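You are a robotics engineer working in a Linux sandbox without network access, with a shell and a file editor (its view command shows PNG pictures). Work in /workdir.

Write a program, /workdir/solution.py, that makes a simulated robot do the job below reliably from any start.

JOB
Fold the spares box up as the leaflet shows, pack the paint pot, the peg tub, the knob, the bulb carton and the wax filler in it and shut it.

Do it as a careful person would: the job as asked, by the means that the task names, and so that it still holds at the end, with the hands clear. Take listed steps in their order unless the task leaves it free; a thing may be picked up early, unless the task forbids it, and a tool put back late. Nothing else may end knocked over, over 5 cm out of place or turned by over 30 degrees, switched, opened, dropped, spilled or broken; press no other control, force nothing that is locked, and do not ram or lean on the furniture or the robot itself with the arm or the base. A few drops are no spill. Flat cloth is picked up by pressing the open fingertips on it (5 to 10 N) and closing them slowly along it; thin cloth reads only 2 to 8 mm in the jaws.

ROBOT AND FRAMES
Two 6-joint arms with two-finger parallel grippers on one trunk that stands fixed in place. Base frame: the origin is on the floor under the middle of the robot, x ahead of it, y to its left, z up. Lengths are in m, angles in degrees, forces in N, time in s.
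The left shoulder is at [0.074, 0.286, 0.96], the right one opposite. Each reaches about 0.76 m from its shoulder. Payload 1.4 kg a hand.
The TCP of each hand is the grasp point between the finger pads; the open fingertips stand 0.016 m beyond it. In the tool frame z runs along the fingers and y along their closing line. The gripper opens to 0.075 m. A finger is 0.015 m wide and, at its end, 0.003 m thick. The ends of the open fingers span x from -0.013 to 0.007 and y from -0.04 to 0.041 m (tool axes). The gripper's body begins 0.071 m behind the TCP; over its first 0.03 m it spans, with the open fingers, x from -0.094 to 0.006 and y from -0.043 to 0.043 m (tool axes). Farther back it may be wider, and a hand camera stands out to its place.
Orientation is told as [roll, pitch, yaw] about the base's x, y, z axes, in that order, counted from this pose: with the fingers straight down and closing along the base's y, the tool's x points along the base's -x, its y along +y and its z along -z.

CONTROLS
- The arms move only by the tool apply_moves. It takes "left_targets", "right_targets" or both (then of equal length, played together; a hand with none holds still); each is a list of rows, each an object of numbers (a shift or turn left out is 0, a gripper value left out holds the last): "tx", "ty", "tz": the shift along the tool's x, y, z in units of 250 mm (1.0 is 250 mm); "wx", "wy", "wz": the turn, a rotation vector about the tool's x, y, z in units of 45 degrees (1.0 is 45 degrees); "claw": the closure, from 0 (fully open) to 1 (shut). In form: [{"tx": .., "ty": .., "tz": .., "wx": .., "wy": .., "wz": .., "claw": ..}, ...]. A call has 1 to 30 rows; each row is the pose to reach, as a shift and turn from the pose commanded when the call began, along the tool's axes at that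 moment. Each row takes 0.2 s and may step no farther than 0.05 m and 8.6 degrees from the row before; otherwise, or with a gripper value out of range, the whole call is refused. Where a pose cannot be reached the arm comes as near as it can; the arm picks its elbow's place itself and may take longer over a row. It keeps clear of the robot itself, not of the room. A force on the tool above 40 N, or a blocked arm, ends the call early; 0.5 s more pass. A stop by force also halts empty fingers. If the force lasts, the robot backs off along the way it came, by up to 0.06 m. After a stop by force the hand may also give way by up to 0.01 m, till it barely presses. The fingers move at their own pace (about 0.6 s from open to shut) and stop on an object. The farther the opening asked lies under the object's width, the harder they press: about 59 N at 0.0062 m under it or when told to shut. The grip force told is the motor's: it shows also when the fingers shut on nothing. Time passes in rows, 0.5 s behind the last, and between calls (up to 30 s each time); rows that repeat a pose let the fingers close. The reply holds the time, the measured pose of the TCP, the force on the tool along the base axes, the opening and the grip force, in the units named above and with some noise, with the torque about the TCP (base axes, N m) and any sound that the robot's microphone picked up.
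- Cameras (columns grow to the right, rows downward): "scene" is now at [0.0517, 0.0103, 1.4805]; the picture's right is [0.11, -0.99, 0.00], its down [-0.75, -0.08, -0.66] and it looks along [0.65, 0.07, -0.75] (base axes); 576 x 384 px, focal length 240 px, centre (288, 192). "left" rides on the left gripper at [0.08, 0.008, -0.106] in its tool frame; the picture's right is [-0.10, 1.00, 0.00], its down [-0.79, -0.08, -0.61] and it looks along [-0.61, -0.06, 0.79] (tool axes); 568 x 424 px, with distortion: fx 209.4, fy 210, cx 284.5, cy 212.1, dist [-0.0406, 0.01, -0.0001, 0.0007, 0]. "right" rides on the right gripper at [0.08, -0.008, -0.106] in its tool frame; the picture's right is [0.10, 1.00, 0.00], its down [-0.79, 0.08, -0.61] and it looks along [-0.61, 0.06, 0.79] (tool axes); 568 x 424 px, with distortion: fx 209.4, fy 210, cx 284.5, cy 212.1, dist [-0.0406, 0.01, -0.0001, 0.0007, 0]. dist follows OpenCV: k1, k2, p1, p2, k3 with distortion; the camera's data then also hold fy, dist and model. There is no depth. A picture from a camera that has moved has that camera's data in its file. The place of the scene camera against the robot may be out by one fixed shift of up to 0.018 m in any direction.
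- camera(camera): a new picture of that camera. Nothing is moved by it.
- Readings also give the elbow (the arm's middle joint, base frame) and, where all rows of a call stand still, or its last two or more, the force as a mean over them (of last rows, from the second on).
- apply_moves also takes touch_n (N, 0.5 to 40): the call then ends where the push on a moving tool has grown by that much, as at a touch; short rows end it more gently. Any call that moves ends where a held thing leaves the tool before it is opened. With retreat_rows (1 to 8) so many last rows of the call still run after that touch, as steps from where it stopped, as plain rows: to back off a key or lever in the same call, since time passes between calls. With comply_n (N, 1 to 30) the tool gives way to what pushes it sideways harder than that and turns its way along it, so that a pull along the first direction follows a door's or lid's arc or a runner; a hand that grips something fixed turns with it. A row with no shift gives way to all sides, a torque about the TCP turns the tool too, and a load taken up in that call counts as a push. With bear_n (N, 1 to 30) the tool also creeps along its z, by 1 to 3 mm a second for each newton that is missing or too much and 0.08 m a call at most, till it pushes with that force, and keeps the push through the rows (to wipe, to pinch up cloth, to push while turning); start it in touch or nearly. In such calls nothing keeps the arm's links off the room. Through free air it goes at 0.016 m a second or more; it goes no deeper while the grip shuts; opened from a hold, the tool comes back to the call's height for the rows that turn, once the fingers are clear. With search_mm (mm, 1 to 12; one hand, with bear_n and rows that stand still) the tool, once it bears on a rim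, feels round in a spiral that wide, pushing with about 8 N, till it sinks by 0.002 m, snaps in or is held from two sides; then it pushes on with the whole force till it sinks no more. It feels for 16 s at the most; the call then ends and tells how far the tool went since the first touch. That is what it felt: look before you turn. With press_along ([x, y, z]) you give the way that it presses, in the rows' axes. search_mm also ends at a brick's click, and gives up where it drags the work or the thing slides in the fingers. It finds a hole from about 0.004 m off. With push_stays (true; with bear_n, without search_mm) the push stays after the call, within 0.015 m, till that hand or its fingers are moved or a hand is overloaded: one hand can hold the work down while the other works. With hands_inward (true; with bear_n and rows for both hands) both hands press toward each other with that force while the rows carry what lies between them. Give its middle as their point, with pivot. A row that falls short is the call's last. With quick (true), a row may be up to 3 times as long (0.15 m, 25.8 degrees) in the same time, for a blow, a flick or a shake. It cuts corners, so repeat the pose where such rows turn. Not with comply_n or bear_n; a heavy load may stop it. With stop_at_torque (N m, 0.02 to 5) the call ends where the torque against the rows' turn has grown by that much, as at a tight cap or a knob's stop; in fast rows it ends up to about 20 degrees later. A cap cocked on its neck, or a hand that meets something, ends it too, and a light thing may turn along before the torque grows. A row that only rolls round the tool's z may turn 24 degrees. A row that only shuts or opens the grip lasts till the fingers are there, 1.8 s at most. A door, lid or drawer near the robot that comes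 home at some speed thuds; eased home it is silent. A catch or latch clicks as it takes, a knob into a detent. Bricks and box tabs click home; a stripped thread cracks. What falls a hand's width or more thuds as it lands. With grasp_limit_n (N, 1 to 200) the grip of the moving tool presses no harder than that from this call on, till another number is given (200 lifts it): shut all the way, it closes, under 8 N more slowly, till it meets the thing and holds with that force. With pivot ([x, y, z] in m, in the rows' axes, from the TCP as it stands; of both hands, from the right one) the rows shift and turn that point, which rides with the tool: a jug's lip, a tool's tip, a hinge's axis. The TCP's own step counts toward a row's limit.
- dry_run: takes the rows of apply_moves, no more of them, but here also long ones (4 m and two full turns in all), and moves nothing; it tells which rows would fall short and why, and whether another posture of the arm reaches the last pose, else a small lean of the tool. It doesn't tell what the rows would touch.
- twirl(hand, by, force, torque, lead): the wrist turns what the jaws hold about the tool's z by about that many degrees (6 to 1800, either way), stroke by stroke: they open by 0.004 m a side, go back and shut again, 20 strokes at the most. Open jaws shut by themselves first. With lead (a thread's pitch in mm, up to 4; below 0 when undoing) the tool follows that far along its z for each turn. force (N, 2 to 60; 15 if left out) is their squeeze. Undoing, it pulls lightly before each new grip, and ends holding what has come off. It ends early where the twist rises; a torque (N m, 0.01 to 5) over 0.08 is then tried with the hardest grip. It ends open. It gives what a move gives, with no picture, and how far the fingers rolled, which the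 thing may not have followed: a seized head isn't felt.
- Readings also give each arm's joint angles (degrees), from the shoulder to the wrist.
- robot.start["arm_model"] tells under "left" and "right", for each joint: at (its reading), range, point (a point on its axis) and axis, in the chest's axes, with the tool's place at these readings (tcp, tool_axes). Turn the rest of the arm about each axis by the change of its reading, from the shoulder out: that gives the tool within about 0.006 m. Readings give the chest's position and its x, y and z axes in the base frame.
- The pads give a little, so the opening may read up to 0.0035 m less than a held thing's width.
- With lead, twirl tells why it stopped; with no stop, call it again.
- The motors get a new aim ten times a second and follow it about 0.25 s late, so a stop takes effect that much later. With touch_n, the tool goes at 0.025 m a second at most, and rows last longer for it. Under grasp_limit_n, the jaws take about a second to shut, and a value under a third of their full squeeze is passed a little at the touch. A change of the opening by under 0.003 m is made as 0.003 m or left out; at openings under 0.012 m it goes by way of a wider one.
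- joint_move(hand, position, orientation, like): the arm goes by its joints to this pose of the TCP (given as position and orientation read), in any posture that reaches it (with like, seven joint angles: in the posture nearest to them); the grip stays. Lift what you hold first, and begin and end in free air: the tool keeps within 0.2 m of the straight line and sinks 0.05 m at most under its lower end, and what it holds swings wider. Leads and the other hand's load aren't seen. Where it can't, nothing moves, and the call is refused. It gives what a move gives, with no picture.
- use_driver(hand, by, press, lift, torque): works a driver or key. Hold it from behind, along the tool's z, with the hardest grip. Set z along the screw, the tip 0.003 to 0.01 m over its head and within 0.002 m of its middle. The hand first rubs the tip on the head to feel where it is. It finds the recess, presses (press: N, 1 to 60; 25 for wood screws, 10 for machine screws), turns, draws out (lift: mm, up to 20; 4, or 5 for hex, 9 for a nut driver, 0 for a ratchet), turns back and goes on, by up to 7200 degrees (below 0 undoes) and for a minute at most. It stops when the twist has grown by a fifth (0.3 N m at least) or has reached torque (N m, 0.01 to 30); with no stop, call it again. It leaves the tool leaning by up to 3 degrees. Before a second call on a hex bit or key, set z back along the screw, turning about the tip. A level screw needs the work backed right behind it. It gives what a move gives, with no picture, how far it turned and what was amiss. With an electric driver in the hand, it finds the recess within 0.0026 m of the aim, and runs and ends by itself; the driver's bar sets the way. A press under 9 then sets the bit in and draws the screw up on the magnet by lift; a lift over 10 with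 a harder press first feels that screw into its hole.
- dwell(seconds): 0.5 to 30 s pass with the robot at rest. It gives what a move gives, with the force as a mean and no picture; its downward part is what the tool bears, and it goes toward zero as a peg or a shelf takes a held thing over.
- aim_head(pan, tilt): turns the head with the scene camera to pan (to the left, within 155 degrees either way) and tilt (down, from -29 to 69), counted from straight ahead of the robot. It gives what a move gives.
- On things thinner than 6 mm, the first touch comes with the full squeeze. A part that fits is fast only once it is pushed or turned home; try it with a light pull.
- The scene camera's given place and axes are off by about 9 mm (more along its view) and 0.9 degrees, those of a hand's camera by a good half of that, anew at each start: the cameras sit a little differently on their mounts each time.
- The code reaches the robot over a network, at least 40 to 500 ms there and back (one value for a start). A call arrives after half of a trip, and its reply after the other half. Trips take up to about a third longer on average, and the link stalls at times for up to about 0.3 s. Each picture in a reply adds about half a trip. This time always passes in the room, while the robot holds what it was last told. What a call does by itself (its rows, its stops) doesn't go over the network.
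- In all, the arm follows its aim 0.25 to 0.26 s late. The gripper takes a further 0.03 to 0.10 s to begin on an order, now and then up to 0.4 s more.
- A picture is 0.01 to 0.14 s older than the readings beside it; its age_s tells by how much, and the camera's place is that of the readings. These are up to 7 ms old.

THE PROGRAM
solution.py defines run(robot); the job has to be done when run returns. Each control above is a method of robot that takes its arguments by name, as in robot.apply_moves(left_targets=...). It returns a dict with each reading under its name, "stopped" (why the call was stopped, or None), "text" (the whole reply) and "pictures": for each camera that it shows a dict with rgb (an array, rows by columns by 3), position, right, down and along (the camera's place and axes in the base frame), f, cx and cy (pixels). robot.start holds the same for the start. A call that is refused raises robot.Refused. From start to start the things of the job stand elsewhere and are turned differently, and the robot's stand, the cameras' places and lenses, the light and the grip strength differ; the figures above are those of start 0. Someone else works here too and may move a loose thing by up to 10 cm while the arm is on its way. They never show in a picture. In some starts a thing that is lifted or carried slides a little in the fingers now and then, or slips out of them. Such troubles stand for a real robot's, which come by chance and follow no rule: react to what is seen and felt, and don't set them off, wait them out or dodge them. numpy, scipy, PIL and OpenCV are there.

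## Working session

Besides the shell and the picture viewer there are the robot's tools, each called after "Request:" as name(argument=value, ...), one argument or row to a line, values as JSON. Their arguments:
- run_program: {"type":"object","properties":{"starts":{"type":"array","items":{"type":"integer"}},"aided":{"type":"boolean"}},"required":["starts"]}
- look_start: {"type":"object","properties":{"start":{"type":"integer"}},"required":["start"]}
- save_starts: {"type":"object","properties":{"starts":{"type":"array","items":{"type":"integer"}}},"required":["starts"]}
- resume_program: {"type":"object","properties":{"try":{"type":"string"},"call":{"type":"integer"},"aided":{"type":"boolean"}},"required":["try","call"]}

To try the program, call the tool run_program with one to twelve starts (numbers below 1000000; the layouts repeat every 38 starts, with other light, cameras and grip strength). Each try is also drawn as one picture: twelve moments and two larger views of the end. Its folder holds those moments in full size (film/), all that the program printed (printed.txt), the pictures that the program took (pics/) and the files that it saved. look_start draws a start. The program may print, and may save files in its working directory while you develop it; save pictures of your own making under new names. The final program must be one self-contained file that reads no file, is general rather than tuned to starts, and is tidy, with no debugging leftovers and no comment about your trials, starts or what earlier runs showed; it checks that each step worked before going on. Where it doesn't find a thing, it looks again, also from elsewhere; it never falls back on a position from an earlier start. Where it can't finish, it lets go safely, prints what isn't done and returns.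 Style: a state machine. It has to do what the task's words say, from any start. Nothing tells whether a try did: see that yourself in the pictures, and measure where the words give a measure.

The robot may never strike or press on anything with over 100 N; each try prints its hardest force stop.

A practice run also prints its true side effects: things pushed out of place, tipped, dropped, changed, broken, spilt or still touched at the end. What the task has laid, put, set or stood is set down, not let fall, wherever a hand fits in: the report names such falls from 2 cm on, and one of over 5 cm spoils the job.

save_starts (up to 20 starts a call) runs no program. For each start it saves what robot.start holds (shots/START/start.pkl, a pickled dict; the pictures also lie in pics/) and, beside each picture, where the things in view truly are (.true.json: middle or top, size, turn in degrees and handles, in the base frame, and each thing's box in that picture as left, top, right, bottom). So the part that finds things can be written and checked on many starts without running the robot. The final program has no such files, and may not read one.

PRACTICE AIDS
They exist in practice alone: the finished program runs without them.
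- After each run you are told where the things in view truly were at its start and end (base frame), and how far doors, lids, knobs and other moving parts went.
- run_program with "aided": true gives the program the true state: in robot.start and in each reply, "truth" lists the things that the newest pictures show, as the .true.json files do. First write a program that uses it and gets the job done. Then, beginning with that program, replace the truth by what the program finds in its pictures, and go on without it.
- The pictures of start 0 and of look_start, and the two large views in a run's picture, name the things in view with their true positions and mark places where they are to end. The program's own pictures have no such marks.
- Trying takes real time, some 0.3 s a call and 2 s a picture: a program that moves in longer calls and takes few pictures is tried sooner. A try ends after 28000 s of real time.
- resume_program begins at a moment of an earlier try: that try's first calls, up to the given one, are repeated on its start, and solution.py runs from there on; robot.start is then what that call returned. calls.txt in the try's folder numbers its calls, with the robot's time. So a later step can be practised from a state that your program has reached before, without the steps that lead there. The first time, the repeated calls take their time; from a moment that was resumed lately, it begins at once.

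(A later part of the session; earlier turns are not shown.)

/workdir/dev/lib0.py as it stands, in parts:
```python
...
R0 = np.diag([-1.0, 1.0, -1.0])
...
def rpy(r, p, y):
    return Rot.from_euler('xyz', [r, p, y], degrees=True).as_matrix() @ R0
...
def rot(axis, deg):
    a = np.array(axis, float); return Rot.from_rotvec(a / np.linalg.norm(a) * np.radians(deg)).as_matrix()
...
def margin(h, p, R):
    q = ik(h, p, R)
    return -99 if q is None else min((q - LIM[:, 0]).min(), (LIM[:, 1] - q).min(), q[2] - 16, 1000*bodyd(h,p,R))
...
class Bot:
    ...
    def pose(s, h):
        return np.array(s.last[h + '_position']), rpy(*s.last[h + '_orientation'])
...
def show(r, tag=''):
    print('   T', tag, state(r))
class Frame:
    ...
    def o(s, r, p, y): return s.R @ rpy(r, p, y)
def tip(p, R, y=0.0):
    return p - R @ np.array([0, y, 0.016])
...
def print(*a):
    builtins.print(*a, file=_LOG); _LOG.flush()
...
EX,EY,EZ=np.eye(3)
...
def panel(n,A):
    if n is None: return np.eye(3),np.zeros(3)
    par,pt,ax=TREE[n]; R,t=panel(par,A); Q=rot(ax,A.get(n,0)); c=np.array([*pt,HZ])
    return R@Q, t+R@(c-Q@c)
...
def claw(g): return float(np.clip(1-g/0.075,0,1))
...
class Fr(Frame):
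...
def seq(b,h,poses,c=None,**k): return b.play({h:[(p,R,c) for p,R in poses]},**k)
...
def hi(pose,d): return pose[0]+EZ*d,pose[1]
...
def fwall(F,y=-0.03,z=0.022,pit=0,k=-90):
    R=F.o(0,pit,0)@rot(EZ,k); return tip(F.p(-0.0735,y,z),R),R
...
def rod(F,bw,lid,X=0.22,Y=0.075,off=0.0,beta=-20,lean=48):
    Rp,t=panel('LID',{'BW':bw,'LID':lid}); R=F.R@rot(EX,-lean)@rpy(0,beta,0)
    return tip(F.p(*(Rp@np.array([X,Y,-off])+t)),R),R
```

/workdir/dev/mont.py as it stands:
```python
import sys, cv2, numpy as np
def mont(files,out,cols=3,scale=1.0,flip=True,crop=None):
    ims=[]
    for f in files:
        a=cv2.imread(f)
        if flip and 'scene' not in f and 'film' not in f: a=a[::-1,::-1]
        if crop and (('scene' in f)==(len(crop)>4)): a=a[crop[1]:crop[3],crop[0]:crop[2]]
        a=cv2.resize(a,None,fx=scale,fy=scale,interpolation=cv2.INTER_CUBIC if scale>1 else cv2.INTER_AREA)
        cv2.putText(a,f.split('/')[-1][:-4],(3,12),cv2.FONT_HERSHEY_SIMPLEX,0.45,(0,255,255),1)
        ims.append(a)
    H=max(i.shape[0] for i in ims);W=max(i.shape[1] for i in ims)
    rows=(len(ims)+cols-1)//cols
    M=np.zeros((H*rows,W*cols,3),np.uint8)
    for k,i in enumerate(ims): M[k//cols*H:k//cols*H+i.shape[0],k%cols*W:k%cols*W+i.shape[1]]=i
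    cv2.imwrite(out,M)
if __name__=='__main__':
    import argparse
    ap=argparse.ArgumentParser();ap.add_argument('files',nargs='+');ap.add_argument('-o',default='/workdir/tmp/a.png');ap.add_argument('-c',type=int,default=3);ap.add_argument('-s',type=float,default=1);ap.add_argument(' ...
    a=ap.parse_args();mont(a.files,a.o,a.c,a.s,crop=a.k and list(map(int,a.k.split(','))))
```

View /workdir/tmp/a.png

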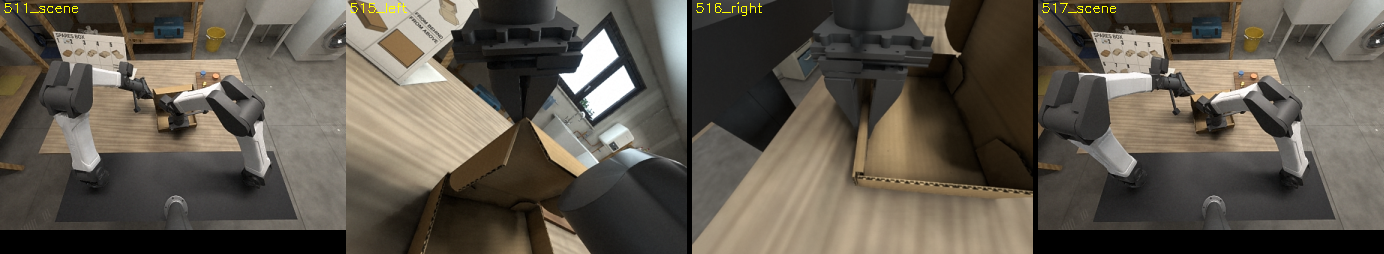

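```bash
cd /workdir
cat >> dev/lib0.py <<'E'
def exact(b,h,P,c=None,n=2,**k):
    seq(b,h,[P],c,quiet=True,**k)
    for i in range(n):
        e=P[0]-b.pose(h)[0]; seq(b,h,[(b.cmd[h][0]+np.clip(e,-.01,.01),P[1])],c,quiet=i<n-1)
E
cat dev/lib0.py - > solution.py <<'E'
def run(robot):
    b = Bot(robot); b.lax=5
    cam=lambda c: robot.camera(camera=c)
    L,Rr='left','right'
    G=Fr(0.386,-0.006,8)
    seq(b,L,[rod(G,45,0,0.175,0.075,0.01,-20),rod(G,40,0,0.175,0.17,0.02,-20),(np.array([0.38,0.33,0.9]),rpy(0,0,0))])
    P=b.cmd[Rr]; seq(b,Rr,[P],0.6); seq(b,Rr,[hi(P,0.09)]); show(cam('scene'))
    items=[('wax',(0.518,-0.221),0.02,0.022,-5-90,(-0.025,0.05),90),('bulb',(0.591,-0.283),0.032,0.034,8-90,(0.03,0.055),0),('knob',(0.621,-0.201),0.028,0.03,None,(0.03,-0.005),None),('tub',(0.686,-0.285),0.027,0.042,None,(0.03,-0.062),None),('pot',(0.708,-0.201),0.036,0.036,None,(-0.022,-0.04),None)]
    for n,xy,hgt,w,yaw,cell,pyaw in items:
        p=np.array([*xy,0.752+max(hgt-0.008,0.02)])
        az=np.degrees(np.arctan2(xy[1]+0.3,xy[0]-0.06))
        def O(pit,y,az): return rot(EZ,az)@rot(EY,-pit)@rpy(0,0,y-az)
        yaw=az if yaw is None else {'wax':85,'bulb':8}[n]
        pit=next(q for q in range(0,60,5) if min(margin(Rr,*Q) for Q in [(p,O(q,yaw,az)),hi((p,O(q,yaw,az)),0.07)])>4)
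        R=O(pit,yaw,az); print(n,pit)
        seq(b,Rr,[hi((p,R),0.07)],claw(w+0.03),quiet=True); exact(b,Rr,(p,R)); cam(Rr)
        seq(b,Rr,[b.cmd[Rr]],1,grasp_limit_n=10); seq(b,Rr,[hi(b.cmd[Rr],0.08)])
        turn=(8+90-yaw if n=='wax' else 8+0-yaw if n=='bulb' else 20-yaw)
        Q=G.p(*cell,p[2]-0.752+0.004),rot(EZ,turn)@R
        seq(b,Rr,[hi(Q,0.08)],quiet=True); exact(b,Rr,hi(Q,0.004)); seq(b,Rr,[hi(b.cmd[Rr],-0.008)])
        seq(b,Rr,[b.cmd[Rr]],claw(w+0.012)); seq(b,Rr,[hi(b.cmd[Rr],0.08)]); cam(Rr)
    seq(b,Rr,[(np.array([0.36,-0.3,0.9]),rpy(0,0,0))]); show(cam('scene'))
E
HOME_POSE=1 python3 dev/fake.py 14  2>&1 | tail -1;  grep -E "^[a-z]|UNR" log.txt | cut -c1-200
```

```text
RuntimeError: unreachable
wax 0
bulb 15
knob 25
tub 35
UNREACHABLE right -99 (array([ 0.686, -0.285,  0.852]), array([ -0.    , -35.    ,   1.3726]), None)
```

```bash
cd /workdir && sed -i "s/hi((p,O(q,yaw,az)),0.07)\])>4/hi((p,O(q,yaw,az)),0.09)])>4/; s/0.032,0.034,8-90/0.032,0.052,8-90/" solution.py && HOME_POSE=1 python3 dev/fake.py 14  2>&1 | tail -1;  grep -E "^[a-z]|UNR" log.txt | cut -c1-200
```

```text
wax 0
bulb 15
knob 25
tub 40
pot 45
```

Request:
resume_program(
  try="045_start14",
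  call=441,
  aided=true,
)

```text
start 14: the program ran to its end; ended at 779 s after 21 calls; force stops 1, the hardest at 40 N; side effects: none; picture: runs/046_start14/film.png
truly, at the start (base frame, m): spares box middle [0.395, 0.037, 0.741], turned -74.0 degrees; paint pot middle [0.708, -0.201, 0.77], turned -90.0 degrees; spares box inside top [0.396, 0.037, 0.743], turned -74.0 degrees; peg tub middle [0.686, -0.285, 0.765], turned -90.0 degrees; knob middle [0.621, -0.201, 0.766], turned -90.0 degrees; bulb carton middle [0.591, -0.283, 0.768], turned -82.0 degrees; wax filler middle [0.518, -0.221, 0.762], turned -95.0 degrees; spares box wall top middle [0.272, 0.002, 0.741], turned to -0.0 degrees (shut 90.0, open 0.0); spares box front wall middle [0.298, 0.009, 0.741], turned to -0.0 degrees (shut 90.0, open 0.0); spares box inner wall middle [0.247, -0.006, 0.741], turned to 0.0 degrees (shut 90.0, open 0.0); spares box left front ear middle [0.26, 0.133, 0.741], turned to -0.0 degrees (shut 90.0, open 0.0); spares box right front ear middle [0.332, -0.116, 0.741], turned to -0.0 degrees (shut 90.0, open 0.0); spares box left side middle [0.358, 0.162, 0.741], turned to 0.0 degrees (shut 90.0, open 0.0); spares box right side middle [0.431, -0.088, 0.741], turned to 0.0 degrees (shut 90.0, open 0.0); spares box back wall middle [0.491, 0.065, 0.741], turned to -0.0 degrees (shut 90.0, open 0.0); spares box left back ear middle [0.454, 0.189, 0.741], turned to 0.0 degrees (shut 90.0, open 0.0)
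truly, at the end (base frame, m): spares box middle [0.388, -0.008, 0.741], turned -82.0 degrees; paint pot middle [0.708, -0.202, 0.77], turned -90.0 degrees; spares box inside top [0.39, -0.008, 0.743], turned -82.0 degrees; peg tub middle [0.686, -0.285, 0.765], turned -90.0 degrees; knob middle [0.622, -0.201, 0.766], turned -90.0 degrees; bulb carton middle [0.597, -0.302, 0.778], turned -149.0 degrees; wax filler middle [0.356, 0.034, 0.753], turned -83.0 degrees; spares board middle [0.616, -0.243, 0.746], turned -90.0 degrees; spares box right lid wing middle [0.561, -0.09, 0.831], turned to 83.3 degrees (shut 90.0, open 0.0); spares box right back ear middle [0.475, -0.078, 0.766], turned to 83.7 degrees (shut 90.0, open 0.0); spares box right side middle [0.403, -0.114, 0.765], turned to 88.7 degrees (shut 90.0, open 0.0); spares box left side middle [0.374, 0.098, 0.765], turned to 88.7 degrees (shut 90.0, open 0.0); spares box left lid wing middle [0.532, 0.116, 0.831], turned to 84.3 degrees (shut 90.0, open 0.0); spares box left back ear middle [0.453, 0.082, 0.766], turned to 83.7 degrees (shut 90.0, open 0.0); spares box lid middle [0.556, 0.015, 0.816], turned to 5.6 degrees (shut 90.0, open 0.0); spares box back wall middle [0.483, 0.005, 0.755], turned to 35.3 degrees (shut 90.0, open 0.0)
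truly, parts that move: spares box wall top turns from 90 (shut) to 0 (open) degrees: -0 at the start, -0 to 80.4 on the way, 78.2 at the end; spares box front wall turns from 90 (shut) to 0 (open) degrees: -0 at the start, -0 to 90.5 on the way, 89.5 at the end; spares box inner wall turns from 90 (shut) to 0 (open) degrees: 0 at the start, 0 to 102.2 on the way, 100.8 at the end; spares box left front ear turns from 90 (shut) to 0 (open) degrees: -0 at the start, -0 to -0 on the way, -0 at the end; spares box right front ear turns from 90 (shut) to 0 (open) degrees: -0 at the start, -0 to 90 on the way, 89.6 at the end; spares box left side turns from 90 (shut) to 0 (open) degrees: 0 at the start, 0 to 88.8 on the way, 88.7 at the end; spares box right side turns from 90 (shut) to 0 (open) degrees: 0 at the start, 0 to 88.8 on the way, 88.7 at the end; spares box back wall turns from 90 (shut) to 0 (open) degrees: -0 at the start, -1.2 to 58.3 on the way, 35.3 at the end
```

```bash
cd /workdir && dev/lg 046 | cut -c1-130; python3 dev/mont.py $(ls runs/046*/pics/*.png | tail -12) -c 4 -s 0.6; tail -2 runs/046*/calls.txt
```

```text
754 l [381 321 896] lag [-1  9  4] [ 3 -2  2] F [-2  0 -1] g0.0  ([0.388, -0.008, 0.741], -82.0, 0) BW=35 LBE=84 RBE=84
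754 r [318 -56 776] lag [0 1 2] [ 0  0 -1] F [-2  0  2] g29.7  BW=35 LBE=84 RBE=84
756 r [319 -56 853] lag [-1  2 15] [ 1 -1 -1] F [ 0  0 -2] g29.7  BW=35 LBE=84 RBE=84
   T  BW=35 LBE=84 RBE=84
wax 0
761 r [ 519 -221  769] lag [ -8 -13  10] [ 0  0 -2] F [3 2 1] g51.6  BW=35 LW=84 LID=6 RBE=84 RW=83 RS=89
764 r [ 518 -224  768] lag [ -7 -10  11] [ 0  0 -2] F [1 1 2] g21.6  BW=35 LBE=84 LW=84 LID=6 RBE=84 RW=83 RS=89
765 r [ 514 -225  838] lag [-3 -9 21] [ 0 -1 -2] F [ 0  0 -2] g21.6  BW=35 LW=84 LID=6 TUCK=84 RBE=84 RW=83 RS=89
771 r [354  42 768] lag [ 7 -4 11] [ 0 -1 -2] F [ 0  0 -1] g21.6  BW=35 LBE=84 LID=6 RBE=84
772 r [353  42 761] lag [ 7 -3 10] [ 0 -1 -2] F [ 2  2 -1] g21.6  BW=35 LBE=84 LID=6 RBE=84
773 r [354  41 761] lag [ 6 -2 10] [ 0 -1 -2] F [1 1 0] g33.8  BW=35 LBE=84 LID=6 RBE=84
774 r [356  43 834] lag [ 4 -4 17] [ 0 -1 -2] F [-1  0 -1] g33.8  BW=35 LBE=84 LW=84 RBE=84
bulb 15
   STOP stopped in row 3 (right hand): the force on the tool passed its limit at 40 N (the readings are from after the stop); the 
461 777.3 s apply_moves
462 778.7 s apply_moves
```

View /workdir/tmp/a.png

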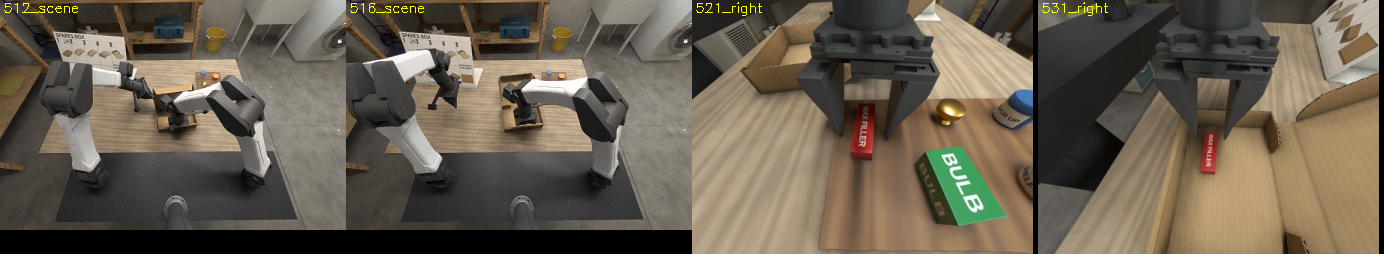

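```bash
cd /workdir && grep camera runs/046*/calls.txt | tail -1; cat dev/lib0.py - > solution.py <<'E'
def hook(F,bw,lid,pit,Y=0.0,back=0.0,over=0.025):
    Rp,t=panel('LID',{'BW':bw,'LID':lid}); R=F.o(0,-pit,0); ridge=F.p(*(Rp@np.array([0.267,Y,0])+t+EX*back))
    Rl=F.R@Rp
    if R[:,2]@Rl[:,2]<=0 or bw+lid<180-(90-pit): p=ridge+R[:,2]*over-R[:,0]*0.007
    else: p=ridge-Rl[:,0]*over-R[:,0]*0.004
    return tip(p,R),R
def run(robot):
    b = Bot(robot); b.lax=5
    cam=lambda c: robot.camera(camera=c)
    L,Rr='left','right'
    G=Fr(0.388,-0.008,8)
    V=(np.array([0.32,-0.2,0.84]),G.o(55,-20,0))
    seq(b,Rr,[(np.array([0.34,-0.2,0.88]),rpy(0,0,0)),V],0)
    # raise the lid from the side
    A=rod(G,35,5,0.21,0.16,0.025,-20); seq(b,L,[hi(A,0.04),A,rod(G,35,5,0.21,0.075,0.025,-20)],1)
    seq(b,L,[rod(G,a,5,0.21,0.075,0.015,-20) for a in (50,65,80,88)],step=0.01); show(cam('scene')); cam(Rr)
E
HOME_POSE=1 python3 dev/fake.py 14  2>&1 | tail -1;  grep -E "^[a-z]|UNR" log.txt | cut -c1-200
```

```text
460 773.9 s camera
```

```bash
cd /workdir && cat >> dev/lib0.py <<'E'
def hook(F,bw,lid,pit,Y=-0.02,back=0.0,over=0.025):
    Rp,t=panel('LID',{'BW':bw,'LID':lid}); R=F.o(0,-pit,0); ridge=F.p(*(Rp@np.array([0.267,Y,0])+t+EX*back))
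    Rl=F.R@Rp
    if 180-bw-lid>90-pit: p=ridge+R[:,2]*over-R[:,0]*0.007
    else: p=ridge-Rl[:,0]*over-R[:,0]*0.004
    return tip(p,R),R
E
cat dev/lib0.py - > solution.py <<'E'
def run(robot):
    b = Bot(robot); b.lax=5
    cam=lambda c: robot.camera(camera=c)
    L,Rr='left','right'
    G=Fr(0.388,-0.008,8)
    P=fwall(G,-0.05); seq(b,Rr,[hi(P,0.07),P],0.55,grasp_limit_n=200); seq(b,Rr,[P],1)
    A=rod(G,35,5,0.21,0.16,0.025,-20); seq(b,L,[hi(A,0.04),A,rod(G,35,5,0.21,0.075,0.025,-20)],1)
    seq(b,L,[rod(G,a,5,0.21,0.075,0.012,-15) for a in (50,65,80,88)],step=0.01); show(cam('scene')); cam(Rr)
    seq(b,Rr,[P],0.6); seq(b,Rr,[hi(P,0.06),hi(hook(G,90,10,55,-0.04),0.03)]); cam(Rr)
    seq(b,L,[rod(G,90,8,0.21,0.075,0.004,-15)],step=0.01); cam(Rr)
    seq(b,Rr,[hook(G,90,10,55,-0.04),hook(G,90,20,55,-0.04)],0.3,step=0.01); cam(Rr)
    seq(b,L,[rod(G,90,8,0.21,0.18,0.02,-15),(np.array([0.33,0.2,0.83]),G.o(-60,-20,0))],0)
    for a,pit in ((35,55),(50,50),(62,42),(70,35),(76,30),(82,25),(90,20),(98,20)):
        seq(b,Rr,[hook(G,90,a,pit,-0.04+0.03*min(1,(a-20)/40))],step=0.01); cam(Rr); show(cam(L))
E
HOME_POSE=1 python3 dev/fake.py 14  2>&1 | tail -1;  grep -E "^[a-z]|UNR" log.txt | cut -c1-200
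```

```text
(no output)
```

Request:
resume_program(
  try="046_start14",
  call=460,
  aided=true,
)

```text
start 14: the program ran to its end; ended at 805 s after 38 calls; force stops 0; side effects: none; picture: runs/047_start14/film.png
truly, at the start (base frame, m): spares box middle [0.395, 0.037, 0.741], turned -74.0 degrees; paint pot middle [0.708, -0.201, 0.77], turned -90.0 degrees; spares box inside top [0.396, 0.037, 0.743], turned -74.0 degrees; peg tub middle [0.686, -0.285, 0.765], turned -90.0 degrees; knob middle [0.621, -0.201, 0.766], turned -90.0 degrees; bulb carton middle [0.591, -0.283, 0.768], turned -82.0 degrees; wax filler middle [0.518, -0.221, 0.762], turned -95.0 degrees; spares box wall top middle [0.272, 0.002, 0.741], turned to -0.0 degrees (shut 90.0, open 0.0); spares box front wall middle [0.298, 0.009, 0.741], turned to -0.0 degrees (shut 90.0, open 0.0); spares box inner wall middle [0.247, -0.006, 0.741], turned to 0.0 degrees (shut 90.0, open 0.0); spares box left front ear middle [0.26, 0.133, 0.741], turned to -0.0 degrees (shut 90.0, open 0.0); spares box right front ear middle [0.332, -0.116, 0.741], turned to -0.0 degrees (shut 90.0, open 0.0); spares box left side middle [0.358, 0.162, 0.741], turned to 0.0 degrees (shut 90.0, open 0.0); spares box right side middle [0.431, -0.088, 0.741], turned to 0.0 degrees (shut 90.0, open 0.0); spares box back wall middle [0.491, 0.065, 0.741], turned to -0.0 degrees (shut 90.0, open 0.0); spares box left back ear middle [0.454, 0.189, 0.741], turned to 0.0 degrees (shut 90.0, open 0.0)
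truly, at the end (base frame, m): spares box middle [0.319, -0.076, 0.741], turned -72.0 degrees; paint pot middle [0.708, -0.202, 0.77], turned -90.0 degrees; spares box inside top [0.321, -0.075, 0.743], turned -72.0 degrees; peg tub middle [0.686, -0.286, 0.765], turned -90.0 degrees; knob middle [0.622, -0.201, 0.766], turned -90.0 degrees; bulb carton middle [0.591, -0.283, 0.768], turned -82.0 degrees; wax filler middle [0.28, -0.038, 0.753], turned -73.0 degrees; spares box left back ear middle [0.367, 0.024, 0.766], turned to 83.9 degrees (shut 90.0, open 0.0); spares box back wall middle [0.41, -0.047, 0.756], turned to 36.6 degrees (shut 90.0, open 0.0); spares box left side middle [0.287, 0.026, 0.765], turned to 88.8 degrees (shut 90.0, open 0.0); spares box right back ear middle [0.416, -0.13, 0.766], turned to 83.9 degrees (shut 90.0, open 0.0); spares box inner wall middle [0.253, -0.097, 0.767], turned to 100.9 degrees (shut 90.0, open 0.0); spares box wall top middle [0.249, -0.098, 0.789], turned to 78.0 degrees (shut 90.0, open 0.0); spares box front wall middle [0.246, -0.099, 0.765], turned to 89.5 degrees (shut 90.0, open 0.0); spares box lid middle [0.479, -0.025, 0.818], turned to 5.8 degrees (shut 90.0, open 0.0); spares box left lid wing middle [0.438, 0.071, 0.833], turned to 84.3 degrees (shut 90.0, open 0.0)
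truly, parts that move: spares box wall top turns from 90 (shut) to 0 (open) degrees: -0 at the start, -0 to 78.5 on the way, 78 at the end; spares box front wall turns from 90 (shut) to 0 (open) degrees: -0 at the start, -0 to 90.4 on the way, 89.5 at the end; spares box inner wall turns from 90 (shut) to 0 (open) degrees: 0 at the start, 0 to 102.2 on the way, 100.9 at the end; spares box left front ear turns from 90 (shut) to 0 (open) degrees: -0 at the start, -0 to -0 on the way, -0 at the end; spares box right front ear turns from 90 (shut) to 0 (open) degrees: -0 at the start, -0 to 89.8 on the way, 89.6 at the end; spares box left side turns from 90 (shut) to 0 (open) degrees: 0 at the start, 0 to 88.8 on the way, 88.8 at the end; spares box right side turns from 90 (shut) to 0 (open) degrees: 0 at the start, 0 to 88.8 on the way, 88.8 at the end; spares box back wall turns from 90 (shut) to 0 (open) degrees: -0 at the start, -0 to 77.4 on the way, 36.6 at the end
```

```bash
cd /workdir && dev/lg 047 | grep -v "^   T"| cut -c1-150; python3 dev/mont.py $(ls runs/047*/pics/*.png | tail -20 | sed -n '1p;3p;4p;9,20p') -c 5 -s 0.5; grep camera runs/047*/calls.txt | tail -17 | cut -d' ' -f1 | tr '\n' ' '
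```

```text
776 r [322 -68 783] lag [ 0  1 -5] [-1  0  0] F [0 0 2] g33.8  ([0.388, -0.008, 0.741], -82.0, 0) BW=35 LBE=84 LID=6 RBE=84 RW=83
777 r [322 -69 783] lag [ 0  1 -5] [0 0 0] F [0 0 0] g8.6  ([0.392, -0.011, 0.742], -85.0, 0) BW=35 LBE=84 LID=5 RBE=84 RW=83
780 l [565 109 819] lag [ 2 -5 -6] [0 0 0] F [-1  2  1] g0.0  ([0.393, -0.011, 0.742], -85.0, 0) BW=35 LBE=84 LW=84 LID=5 TUCK=84 RBE=84
784 l [462 100 883] lag [ -3 -11   3] [-2  0 -1] F [ 2  2 -1] g0.0  ([0.393, -0.012, 0.742], -85.0, 0) LBE=89 LW=84 LID=12 TUCK=84 RBE=89
785 r [322 -70 783] lag [ 0  2 -5] [0 0 0] F [-1 -1  1] g29.7  ([0.382, -0.017, 0.742], -83.0, 1) LBE=88 LW=84 LID=12 TUCK=84 RBE=88
789 r [456 -42 966] lag [ 1  3 -5] [0 0 0] F [2 2 1] g29.7  ([0.319, -0.076, 0.741], -72.0, 0) BW=37 LBE=84 LW=84 LID=6 TUCK=84 RBE=84 RW=83
790 l [440  91 886] lag [ 1 -4 -1] [-1  0  0] F [3 0 0] g0.0  BW=37 LBE=84 LW=84 LID=6 TUCK=84 RBE=84 RW=83 RS=89
792 r [433 -44 926] lag [ 0  2 -2] [0 0 0] F [ 2  2 -1] g52.7  BW=37 LBE=84 LW=84 LID=6 TUCK=84 RBE=84 RW=83 RS=89
794 l [328 203 834] lag [ 2 -3 -4] [0 0 0] F [2 0 0] g75.1  BW=37 LBE=84 LW=84 LID=6 TUCK=84 RBE=84 RW=83 RS=89
796 r [398 -37 909] lag [ 0  2 -2] [0 0 0] F [3 2 0] g52.7  BW=37 LBE=84 LW=84 LID=6 TUCK=84 RBE=84 RW=83 RS=89
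797 r [370 -29 886] lag [-2  0 -7] [-1  0  0] F [ 0 -1  2] g52.7  BW=37 LBE=84 LW=84 LID=6 TUCK=84 RBE=84 RW=83
799 r [356 -25 865] lag [-1  2 -5] [0 0 0] F [-1 -2  0] g52.7  BW=37 LBE=84 LW=84 LID=6 TUCK=84 RBE=84
800 r [350 -25 851] lag [ 0  1 -5] [0 1 0] F [ 0 -1  1] g52.7  BW=37 LBE=84 LW=84 LID=6 RBE=84
801 r [348 -25 841] lag [ 0  1 -6] [0 0 0] F [-1  0  0] g52.7  BW=37 LBE=84 LW=84 LID=6 RBE=84
802 r [346 -26 828] lag [ 0  2 -5] [0 1 0] F [0 0 0] g52.7  BW=37 LBE=84 LW=84 LID=6 RBE=84
804 r [346 -26 811] lag [ 0  2 -5] [0 1 0] F [-2  0  0] g52.7  BW=37 LBE=84 LW=84 LID=6 RBE=84
805 r [348 -25 797] lag [-1  2 -7] [0 1 0] F [ 0 -1  0] g52.7  BW=37 LBE=84 LW=84 LID=6 RBE=84
473 476 477 479 480 482 483 485 486 488 489 491 492 494 495 497 498 
```

View /workdir/tmp/a.png

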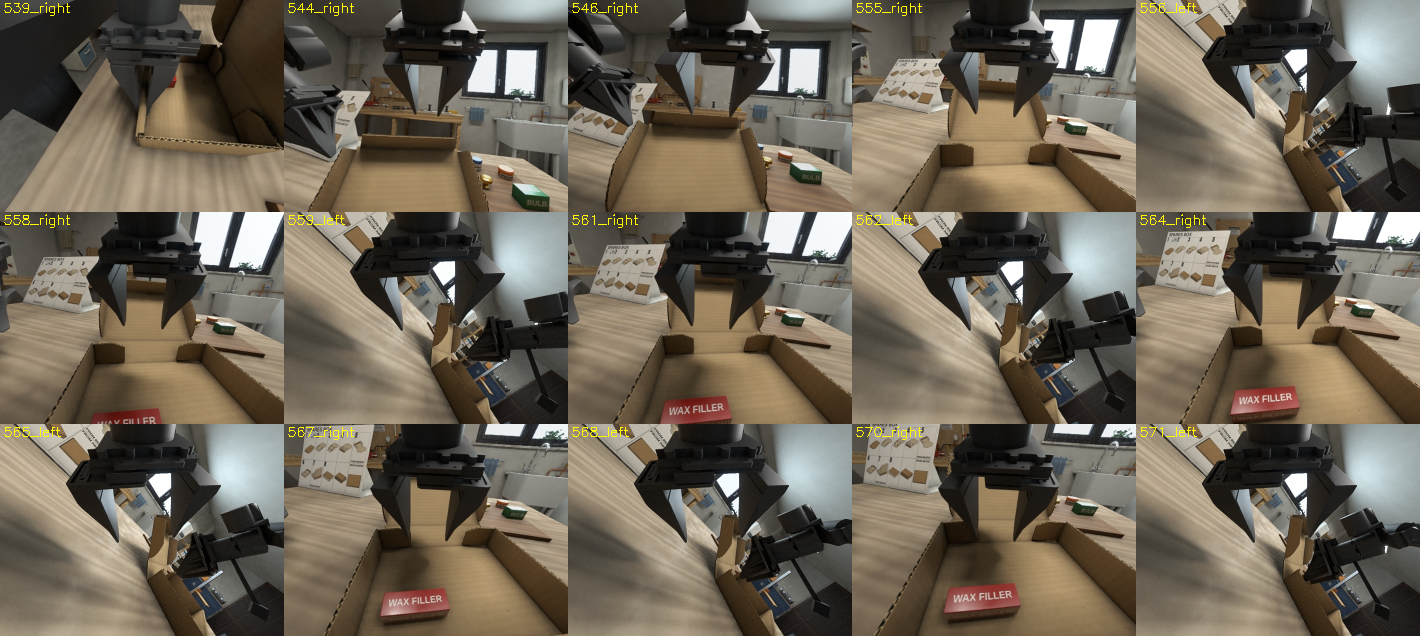

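```bash
cd /workdir
cat >> dev/lib0.py <<'E'
def hook(F,bw,lid,pit,lean=40,Y=0.04,back=0.0,over=0.028):
    Rp,t=panel('LID',{'BW':bw,'LID':lid}); R=F.R@rot(EY,-pit)@rot(EX,-lean)@R0; ridge=F.p(*(Rp@np.array([0.267,Y,0])+t+EX*back))
    Rl=F.R@Rp; d=F.R@rot(EY,-pit)@-EZ
    if 180-bw-lid>90-pit: p=ridge+d*over-R[:,0]*0.007
    else: p=ridge-Rl[:,0]*over-R[:,0]*0.004
    return tip(p,R),R
E
grep camera runs/047*/calls.txt | tail -21 | head -4; cat dev/lib0.py - > solution.py <<'E'
def run(robot):
    b = Bot(robot); b.lax=5
    cam=lambda c: robot.camera(camera=c)
    L,Rr='left','right'
    G=Fr(0.392,-0.012,5)
    seq(b,L,[rod(G,86,5,0.245,0.05,0.012,-15),hook(G,84,8,25),hook(G,84,8,55)],step=0.01); cam(L)
    P=b.cmd[Rr]; seq(b,Rr,[P],0.6); seq(b,Rr,[hi(P,0.05),(G.p(-0.09,-0.2,0.12),P[1]),(np.array([0.30,-0.22,0.85]),G.o(55,-20,0))],0.6); seq(b,Rr,[b.cmd[Rr]],0); show(cam(Rr))
    for a,pit in ((15,55),(35,55),(50,50),(62,42),(70,35),(76,30),(82,25),(90,20),(98,20)):
        seq(b,L,[hook(G,90,a,pit,40,0.04-0.04*a/98)],step=0.01); cam(L); show(cam(Rr))
E
HOME_POSE=1 python3 dev/fake.py 14  2>&1 | tail -1;  grep -E "^[a-z]|UNR" log.txt | cut -c1-200
```

```text
465 784.1 s camera
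466 784.2 s camera
469 788.9 s camera
471 790.0 s camera
```

Request:
resume_program(
  try="047_start14",
  call=466,
  aided=true,
)

```text
start 14: the program ran to its end; ended at 807 s after 33 calls; force stops 0; side effects: none; picture: runs/048_start14/film.png
truly, at the start (base frame, m): spares box middle [0.395, 0.037, 0.741], turned -74.0 degrees; paint pot middle [0.708, -0.201, 0.77], turned -90.0 degrees; spares box inside top [0.396, 0.037, 0.743], turned -74.0 degrees; peg tub middle [0.686, -0.285, 0.765], turned -90.0 degrees; knob middle [0.621, -0.201, 0.766], turned -90.0 degrees; bulb carton middle [0.591, -0.283, 0.768], turned -82.0 degrees; wax filler middle [0.518, -0.221, 0.762], turned -95.0 degrees; spares box wall top middle [0.272, 0.002, 0.741], turned to -0.0 degrees (shut 90.0, open 0.0); spares box front wall middle [0.298, 0.009, 0.741], turned to -0.0 degrees (shut 90.0, open 0.0); spares box inner wall middle [0.247, -0.006, 0.741], turned to 0.0 degrees (shut 90.0, open 0.0); spares box left front ear middle [0.26, 0.133, 0.741], turned to -0.0 degrees (shut 90.0, open 0.0); spares box right front ear middle [0.332, -0.116, 0.741], turned to -0.0 degrees (shut 90.0, open 0.0); spares box left side middle [0.358, 0.162, 0.741], turned to 0.0 degrees (shut 90.0, open 0.0); spares box right side middle [0.431, -0.088, 0.741], turned to 0.0 degrees (shut 90.0, open 0.0); spares box back wall middle [0.491, 0.065, 0.741], turned to -0.0 degrees (shut 90.0, open 0.0); spares box left back ear middle [0.454, 0.189, 0.741], turned to 0.0 degrees (shut 90.0, open 0.0)
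truly, at the end (base frame, m): spares box middle [0.31, -0.049, 0.741], turned -75.0 degrees; paint pot middle [0.708, -0.202, 0.77], turned -90.0 degrees; spares box inside top [0.311, -0.049, 0.743], turned -75.0 degrees; peg tub middle [0.686, -0.286, 0.765], turned -90.0 degrees; knob middle [0.622, -0.201, 0.766], turned -90.0 degrees; bulb carton middle [0.591, -0.283, 0.768], turned -82.0 degrees; wax filler middle [0.282, -0.005, 0.753], turned -76.0 degrees; spares box left back ear middle [0.361, 0.049, 0.766], turned to 84.1 degrees (shut 90.0, open 0.0); spares box back wall middle [0.402, -0.024, 0.756], turned to 37.2 degrees (shut 90.0, open 0.0); spares box left side middle [0.281, 0.054, 0.765], turned to 88.7 degrees (shut 90.0, open 0.0); spares box right side middle [0.338, -0.152, 0.765], turned to 88.7 degrees (shut 90.0, open 0.0); spares box right back ear middle [0.404, -0.107, 0.766], turned to 84.1 degrees (shut 90.0, open 0.0); spares box right front ear middle [0.26, -0.144, 0.766], turned to 89.6 degrees (shut 90.0, open 0.0); spares box inner wall middle [0.242, -0.068, 0.767], turned to 100.6 degrees (shut 90.0, open 0.0); spares box wall top middle [0.239, -0.069, 0.789], turned to 78.3 degrees (shut 90.0, open 0.0); spares box front wall middle [0.236, -0.07, 0.765], turned to 89.5 degrees (shut 90.0, open 0.0)
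truly, parts that move: spares box wall top turns from 90 (shut) to 0 (open) degrees: -0 at the start, -0 to 78.5 on the way, 78.3 at the end; spares box front wall turns from 90 (shut) to 0 (open) degrees: -0 at the start, -0 to 90.4 on the way, 89.5 at the end; spares box inner wall turns from 90 (shut) to 0 (open) degrees: 0 at the start, 0 to 102 on the way, 100.6 at the end; spares box left front ear turns from 90 (shut) to 0 (open) degrees: -0 at the start, -0 to -0 on the way, -0 at the end; spares box right front ear turns from 90 (shut) to 0 (open) degrees: -0 at the start, -0 to 89.8 on the way, 89.6 at the end; spares box left side turns from 90 (shut) to 0 (open) degrees: 0 at the start, 0 to 88.8 on the way, 88.7 at the end; spares box right side turns from 90 (shut) to 0 (open) degrees: 0 at the start, 0 to 88.8 on the way, 88.7 at the end; spares box back wall turns from 90 (shut) to 0 (open) degrees: -0 at the start, -0 to 78.2 on the way, 37.2 at the end
```

```bash
cd /workdir && dev/lg 048 | grep -v "^[0-9]* r"| cut -c1-150; python3 dev/mont.py $(ls runs/048*/pics/*.png | tail -20 | sed -n '1,2p;5,6p;9,20p') -c 4 -s 0.6; grep camera runs/048*/calls.txt | tail -20 | cut -d' ' -f1 | tr '\n' ' '
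```

```text
787 l [479  40 938] lag [ 3  7 -9] [2 0 1] F [ 3 -1  0] g0.0  ([0.396, -0.016, 0.742], -86.0, 0) LW=84 LID=13 TUCK=84 RBE=89
   T  BW=78 LBE=89 LW=84 LID=13 TUCK=84 RW=83
796 l [440  31 930] lag [ 5  6 -6] [2 0 1] F [ 2 -1 -1] g0.0  ([0.31, -0.049, 0.741], -75.0, 0) LBE=84 LW=84 LID=6 TUCK=84 RBE=84 RW=83
   T  LBE=84 LW=84 LID=6 TUCK=84 RBE=84 RW=83
798 l [394  18 910] lag [ 7  7 -6] [2 0 1] F [1 0 0] g0.0  BW=37 LBE=84 LW=84 LID=6 TUCK=84 RBE=84
   T  BW=37 LBE=84 LW=84 LID=6 TUCK=84 RBE=84
799 l [366  10 886] lag [  5   6 -11] [2 0 1] F [1 1 2] g0.0  BW=37 LBE=84 LW=84 LID=6 TUCK=84 RBE=84 RS=89
   T  BW=37 LBE=84 LW=84 LID=6 TUCK=84 RBE=84 RS=89
801 l [353   3 867] lag [  7   7 -11] [2 0 2] F [-1  0  0] g0.0  BW=37 LBE=84 LW=84 LID=6 TUCK=84
   T  BW=37 LBE=84 LW=84 LID=6 TUCK=84
802 l [346  -2 853] lag [  9   8 -11] [2 0 2] F [-2  0  1] g0.0  BW=37 LBE=84 LW=84 LID=6 RBE=84
   T  BW=37 LBE=84 LW=84 LID=6 RBE=84
803 l [345  -5 842] lag [  8   9 -12] [2 0 2] F [-2  0 -1] g0.0  BW=37 LBE=84 LW=84 LID=6 RBE=84
   T  BW=37 LBE=84 LW=84 LID=6 RBE=84
804 l [343  -8 830] lag [  9  10 -11] [2 0 2] F [-1  0  0] g0.0  BW=37 LBE=84 LID=6 RBE=84
   T  BW=37 LBE=84 LID=6 RBE=84
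806 l [342 -11 813] lag [  9   9 -10] [2 0 2] F [-3  1  0] g0.0  BW=37 LBE=84 LID=6 RBE=84
   T  BW=37 LBE=84 LID=6 RBE=84
807 l [343 -14 797] lag [ 10   9 -10] [2 0 2] F [0 0 0] g0.0  BW=37 LBE=84 RBE=84
   T  BW=37 LBE=84 RBE=84
468 472 474 475 477 478 480 481 483 484 486 487 489 490 492 493 495 496 498 499 
```

View /workdir/tmp/a.png

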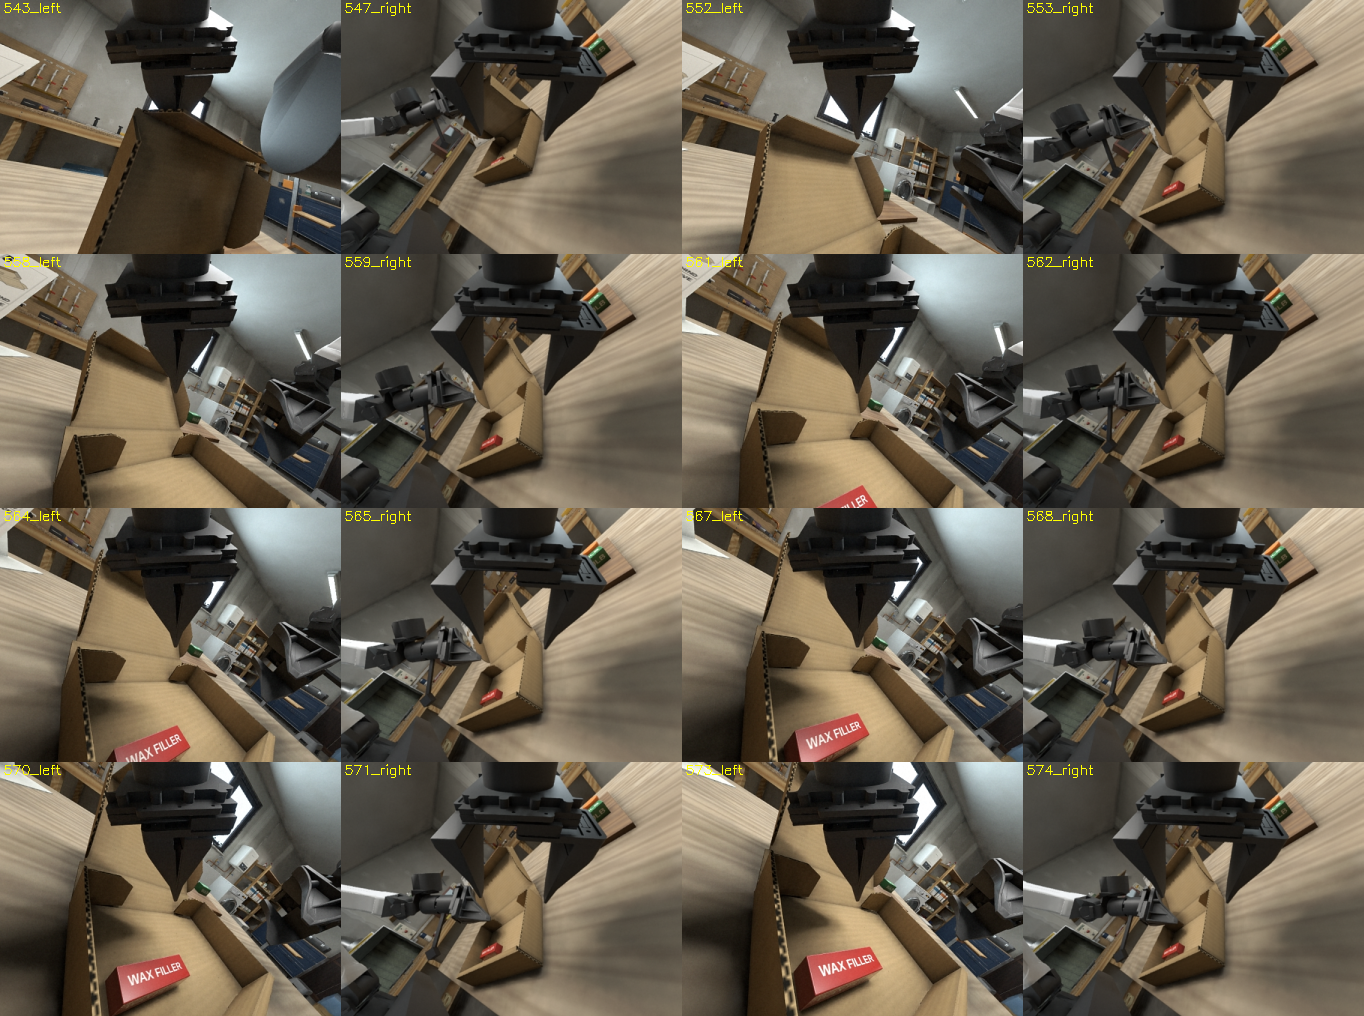

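```bash
cd /workdir
cat dev/lib0.py - > solution.py <<'E'
def run(robot):
    b = Bot(robot); b.lax=5
    cam=lambda c: robot.camera(camera=c)
    L,Rr='left','right'
    G=Fr(0.388,-0.008,8)
    R=G.R@rot(EX,45)@rpy(0,0,0)@rot(EZ,-90); P=tip(G.p(-0.0735,-0.04,0.022),R),R
    seq(b,Rr,[hi(P,0.07),P],0.55,grasp_limit_n=200); seq(b,Rr,[P],1); G=Frame(cam('scene'))
    A=rod(G,35,5,0.21,0.16,0.025,-20); seq(b,L,[hi(A,0.04),A,rod(G,35,5,0.21,0.075,0.025,-20)],1)
    seq(b,L,[rod(G,a,5,0.21,0.075,0.012,-15) for a in (50,65,80,88)],step=0.01)
    seq(b,L,[rod(G,88,8,0.245,0.05,0.012,-15),hook(G,88,10,25),hook(G,90,12,50,35),hook(G,90,22,70,35)],step=0.01); cam(L); show(cam('scene'))
    P=b.cmd[Rr]; seq(b,Rr,[P],0.6); seq(b,Rr,[(G.p(-0.08,-0.10,0.075),R),(G.p(-0.09,-0.2,0.1),R),(np.array([0.33,-0.24,0.84]),G.o(45,0,0))],0.6); seq(b,Rr,[b.cmd[Rr]],0); show(cam(Rr))
    for a,pit in ((35,70),(50,60),(62,45),(70,35),(76,30),(82,25),(90,20),(98,20)):
        seq(b,L,[hook(G,90,a,pit,35,0.04-0.04*a/98)],step=0.01); cam(L); show(cam(Rr))
E
HOME_POSE=1 python3 dev/fake.py 14  2>&1 | tail -1;  grep -E "^[a-z]|UNR" log.txt | cut -c1-200
```

```text
(no output)
```

Request:
resume_program(
  try="046_start14",
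  call=460,
  aided=true,
)

```text
start 14: the program ran to its end; ended at 805 s after 36 calls; force stops 0; side effects: spares lid is still touched; picture: runs/049_start14/film.png
truly, at the start (base frame, m): spares box middle [0.395, 0.037, 0.741], turned -74.0 degrees; paint pot middle [0.708, -0.201, 0.77], turned -90.0 degrees; spares box inside top [0.396, 0.037, 0.743], turned -74.0 degrees; peg tub middle [0.686, -0.285, 0.765], turned -90.0 degrees; knob middle [0.621, -0.201, 0.766], turned -90.0 degrees; bulb carton middle [0.591, -0.283, 0.768], turned -82.0 degrees; wax filler middle [0.518, -0.221, 0.762], turned -95.0 degrees; spares box wall top middle [0.272, 0.002, 0.741], turned to -0.0 degrees (shut 90.0, open 0.0); spares box front wall middle [0.298, 0.009, 0.741], turned to -0.0 degrees (shut 90.0, open 0.0); spares box inner wall middle [0.247, -0.006, 0.741], turned to 0.0 degrees (shut 90.0, open 0.0); spares box left front ear middle [0.26, 0.133, 0.741], turned to -0.0 degrees (shut 90.0, open 0.0); spares box right front ear middle [0.332, -0.116, 0.741], turned to -0.0 degrees (shut 90.0, open 0.0); spares box left side middle [0.358, 0.162, 0.741], turned to 0.0 degrees (shut 90.0, open 0.0); spares box right side middle [0.431, -0.088, 0.741], turned to 0.0 degrees (shut 90.0, open 0.0); spares box back wall middle [0.491, 0.065, 0.741], turned to -0.0 degrees (shut 90.0, open 0.0); spares box left back ear middle [0.454, 0.189, 0.741], turned to 0.0 degrees (shut 90.0, open 0.0)
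truly, at the end (base frame, m): spares box middle [0.393, -0.04, 0.741], turned -85.0 degrees; paint pot middle [0.708, -0.202, 0.77], turned -90.0 degrees; spares box inside top [0.395, -0.04, 0.743], turned -85.0 degrees; peg tub middle [0.686, -0.286, 0.765], turned -90.0 degrees; knob middle [0.622, -0.201, 0.766], turned -90.0 degrees; bulb carton middle [0.591, -0.283, 0.768], turned -82.0 degrees; spares box lid middle [0.4, -0.04, 0.806], turned to 75.1 degrees (shut 90.0, open 0.0); spares box lid flap middle [0.323, -0.046, 0.807], turned to 79.1 degrees (shut 90.0, open 0.0); spares box wall top middle [0.32, -0.046, 0.789], turned to 78.2 degrees (shut 90.0, open 0.0); spares box inner wall middle [0.324, -0.046, 0.767], turned to 100.7 degrees (shut 90.0, open 0.0); spares box left lid wing middle [0.384, 0.062, 0.79], turned to 87.1 degrees (shut 90.0, open 0.0); spares box front wall middle [0.317, -0.047, 0.765], turned to 89.5 degrees (shut 90.0, open 0.0); spares box left front ear middle [0.314, 0.031, 0.766], turned to 89.6 degrees (shut 90.0, open 0.0); spares box left side middle [0.385, 0.066, 0.765], turned to 88.8 degrees (shut 90.0, open 0.0); spares box back wall middle [0.47, -0.034, 0.765], turned to 90.5 degrees (shut 90.0, open 0.0); spares box left back ear middle [0.46, 0.046, 0.766], turned to 90.0 degrees (shut 90.0, open 0.0)
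truly, parts that move: spares box wall top turns from 90 (shut) to 0 (open) degrees: -0 at the start, -0 to 78.5 on the way, 78.2 at the end; spares box front wall turns from 90 (shut) to 0 (open) degrees: -0 at the start, -0 to 90.5 on the way, 89.5 at the end; spares box inner wall turns from 90 (shut) to 0 (open) degrees: 0 at the start, 0 to 102.2 on the way, 100.7 at the end; spares box left front ear turns from 90 (shut) to 0 (open) degrees: -0 at the start, -0 to 89.6 on the way, 89.6 at the end; spares box right front ear turns from 90 (shut) to 0 (open) degrees: -0 at the start, -0 to -0 on the way, -0 at the end; spares box left side turns from 90 (shut) to 0 (open) degrees: 0 at the start, 0 to 88.8 on the way, 88.8 at the end; spares box right side turns from 90 (shut) to 0 (open) degrees: 0 at the start, 0 to 88.8 on the way, 88.8 at the end; spares box back wall turns from 90 (shut) to 0 (open) degrees: -0 at the start, -0 to 90.5 on the way, 90.5 at the end
```

```bash
cd /workdir && dev/lg 049 | cut -c1-150; python3 dev/mont.py $(ls runs/049*/pics/*.png | tail -19 | sed -n '1p;3p;6,7p;10,13p;16,19p') -c 4 -s 0.6; grep camera runs/049*/calls.txt | tail -19 | cut -d' ' -f1 | tr '\n' ' '
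```

```text
776 r [324 -70 780] lag [-2  1 -7] [0 0 0] F [-1  0  2] g33.8  ([0.388, -0.008, 0.741], -82.0, 0) BW=35 LBE=84 RBE=84 RW=83
778 r [328 -67 782] lag [-6 -2 -8] [-1  2 -1] F [-3  0  4] g8.9  ([0.395, -0.007, 0.743], -84.0, 1) BW=35 LBE=84 RBE=84 RW=83
781 l [578 108 818] lag [ 0 -9 -4] [-1  0  0] F [-4  3  1] g0.0  ([0.397, -0.009, 0.742], -84.0, 0) LBE=84 LW=84 LID=6 TUCK=84 RBE=84
784 l [471  98 882] lag [ -2 -10   3] [-2  0 -1] F [ 2  2 -1] g0.0  ([0.397, -0.009, 0.743], -84.0, 1) LBE=89 LW=84 LID=12 TUCK=84
788 l [433  47 935] lag [ -2  -1 -12] [1 2 0] F [ 3 -2  0] g0.0  ([0.398, -0.01, 0.744], -85.0, 1) LW=84 LID=18 TUCK=84 RBE=90 RW=83
   T  LW=84 LID=18 TUCK=84 RBE=90 RW=83
789 r [328 -70 781] lag [-5  1 -8] [-1  1  0] F [0 0 0] g29.7  ([0.398, -0.011, 0.741], -84.0, 0) LW=84 LID=16 TUCK=84 RBE=90 RW=83
794 r [ 329 -241  844] lag [ 1  1 -4] [0 0 0] F [ 2 -1  0] g29.7  ([0.396, -0.011, 0.741], -84.0, 0) BW=90 LBE=90 LW=84 LID=16 TUCK=84 RW=83
795 r [ 330 -241  844] lag [ 1  1 -4] [0 0 0] F [ 0  0 -1] g75.1  BW=90 LBE=90 LW=84 LID=16 TUCK=84 RW=83
   T  BW=90 LBE=90 LW=84 LID=16 TUCK=84 RW=83
796 l [411  30 932] lag [ -8  -1 -24] [ 2  4 -1] F [1 0 3] g0.0  ([0.387, -0.027, 0.741], -84.0, 0) BW=90 LBE=90 LW=84 LID=20 TUCK=84 RW=83
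   T  BW=90 LBE=90 LW=84 LID=20 TUCK=84 RW=83
798 l [385  14 913] lag [ -9   6 -33] [4 5 0] F [-1  2  3] g0.0  ([0.394, -0.04, 0.741], -86.0, 0) LBE=90 LW=84 LID=36 TUCK=84 RW=83
   T  LBE=90 LW=84 LID=36 TUCK=84 RW=83
799 l [367  10 873] lag [ -5   3 -17] [1 3 0] F [0 0 0] g0.0  ([0.394, -0.04, 0.741], -85.0, 0) LW=86 LID=54 TUCK=84 RW=86
   T  LW=86 LID=54 TUCK=84 RW=86
800 l [364   6 858] lag [ -6   3 -16] [1 3 0] F [-2  0  2] g0.0  ([0.393, -0.04, 0.741], -85.0, 0) LBE=90 LW=87 LID=62 TUCK=84 RW=87
   T  LW=87 LID=62 TUCK=84 RW=87
802 l [360   3 846] lag [ -5   4 -15] [1 3 0] F [-1  0  1] g0.0  LW=87 LID=69 TUCK=84 RW=87
   T  LW=87 LID=69 TUCK=84 RW=87
803 l [360  -2 835] lag [ -5   6 -16] [2 3 0] F [-1  2  3] g0.0  LBE=90 LW=87 LID=75 TUCK=80
   T  LBE=90 LW=87 LID=75 TUCK=79
804 l [369 -13 831] lag [-14  14 -28] [4 5 0] F [0 2 3] g0.0  BW=90 LW=87 LID=75 TUCK=79
   T  BW=90 LW=87 LID=75 TUCK=79
805 l [380 -21 828] lag [-24  19 -40] [6 7 0] F [0 1 6] g0.0  BW=90 LW=87 LID=75 TUCK=79
   T  BW=90 LW=87 LID=75 TUCK=79
467 468 472 474 475 477 478 480 481 483 484 486 487 489 490 492 493 495 496 
```

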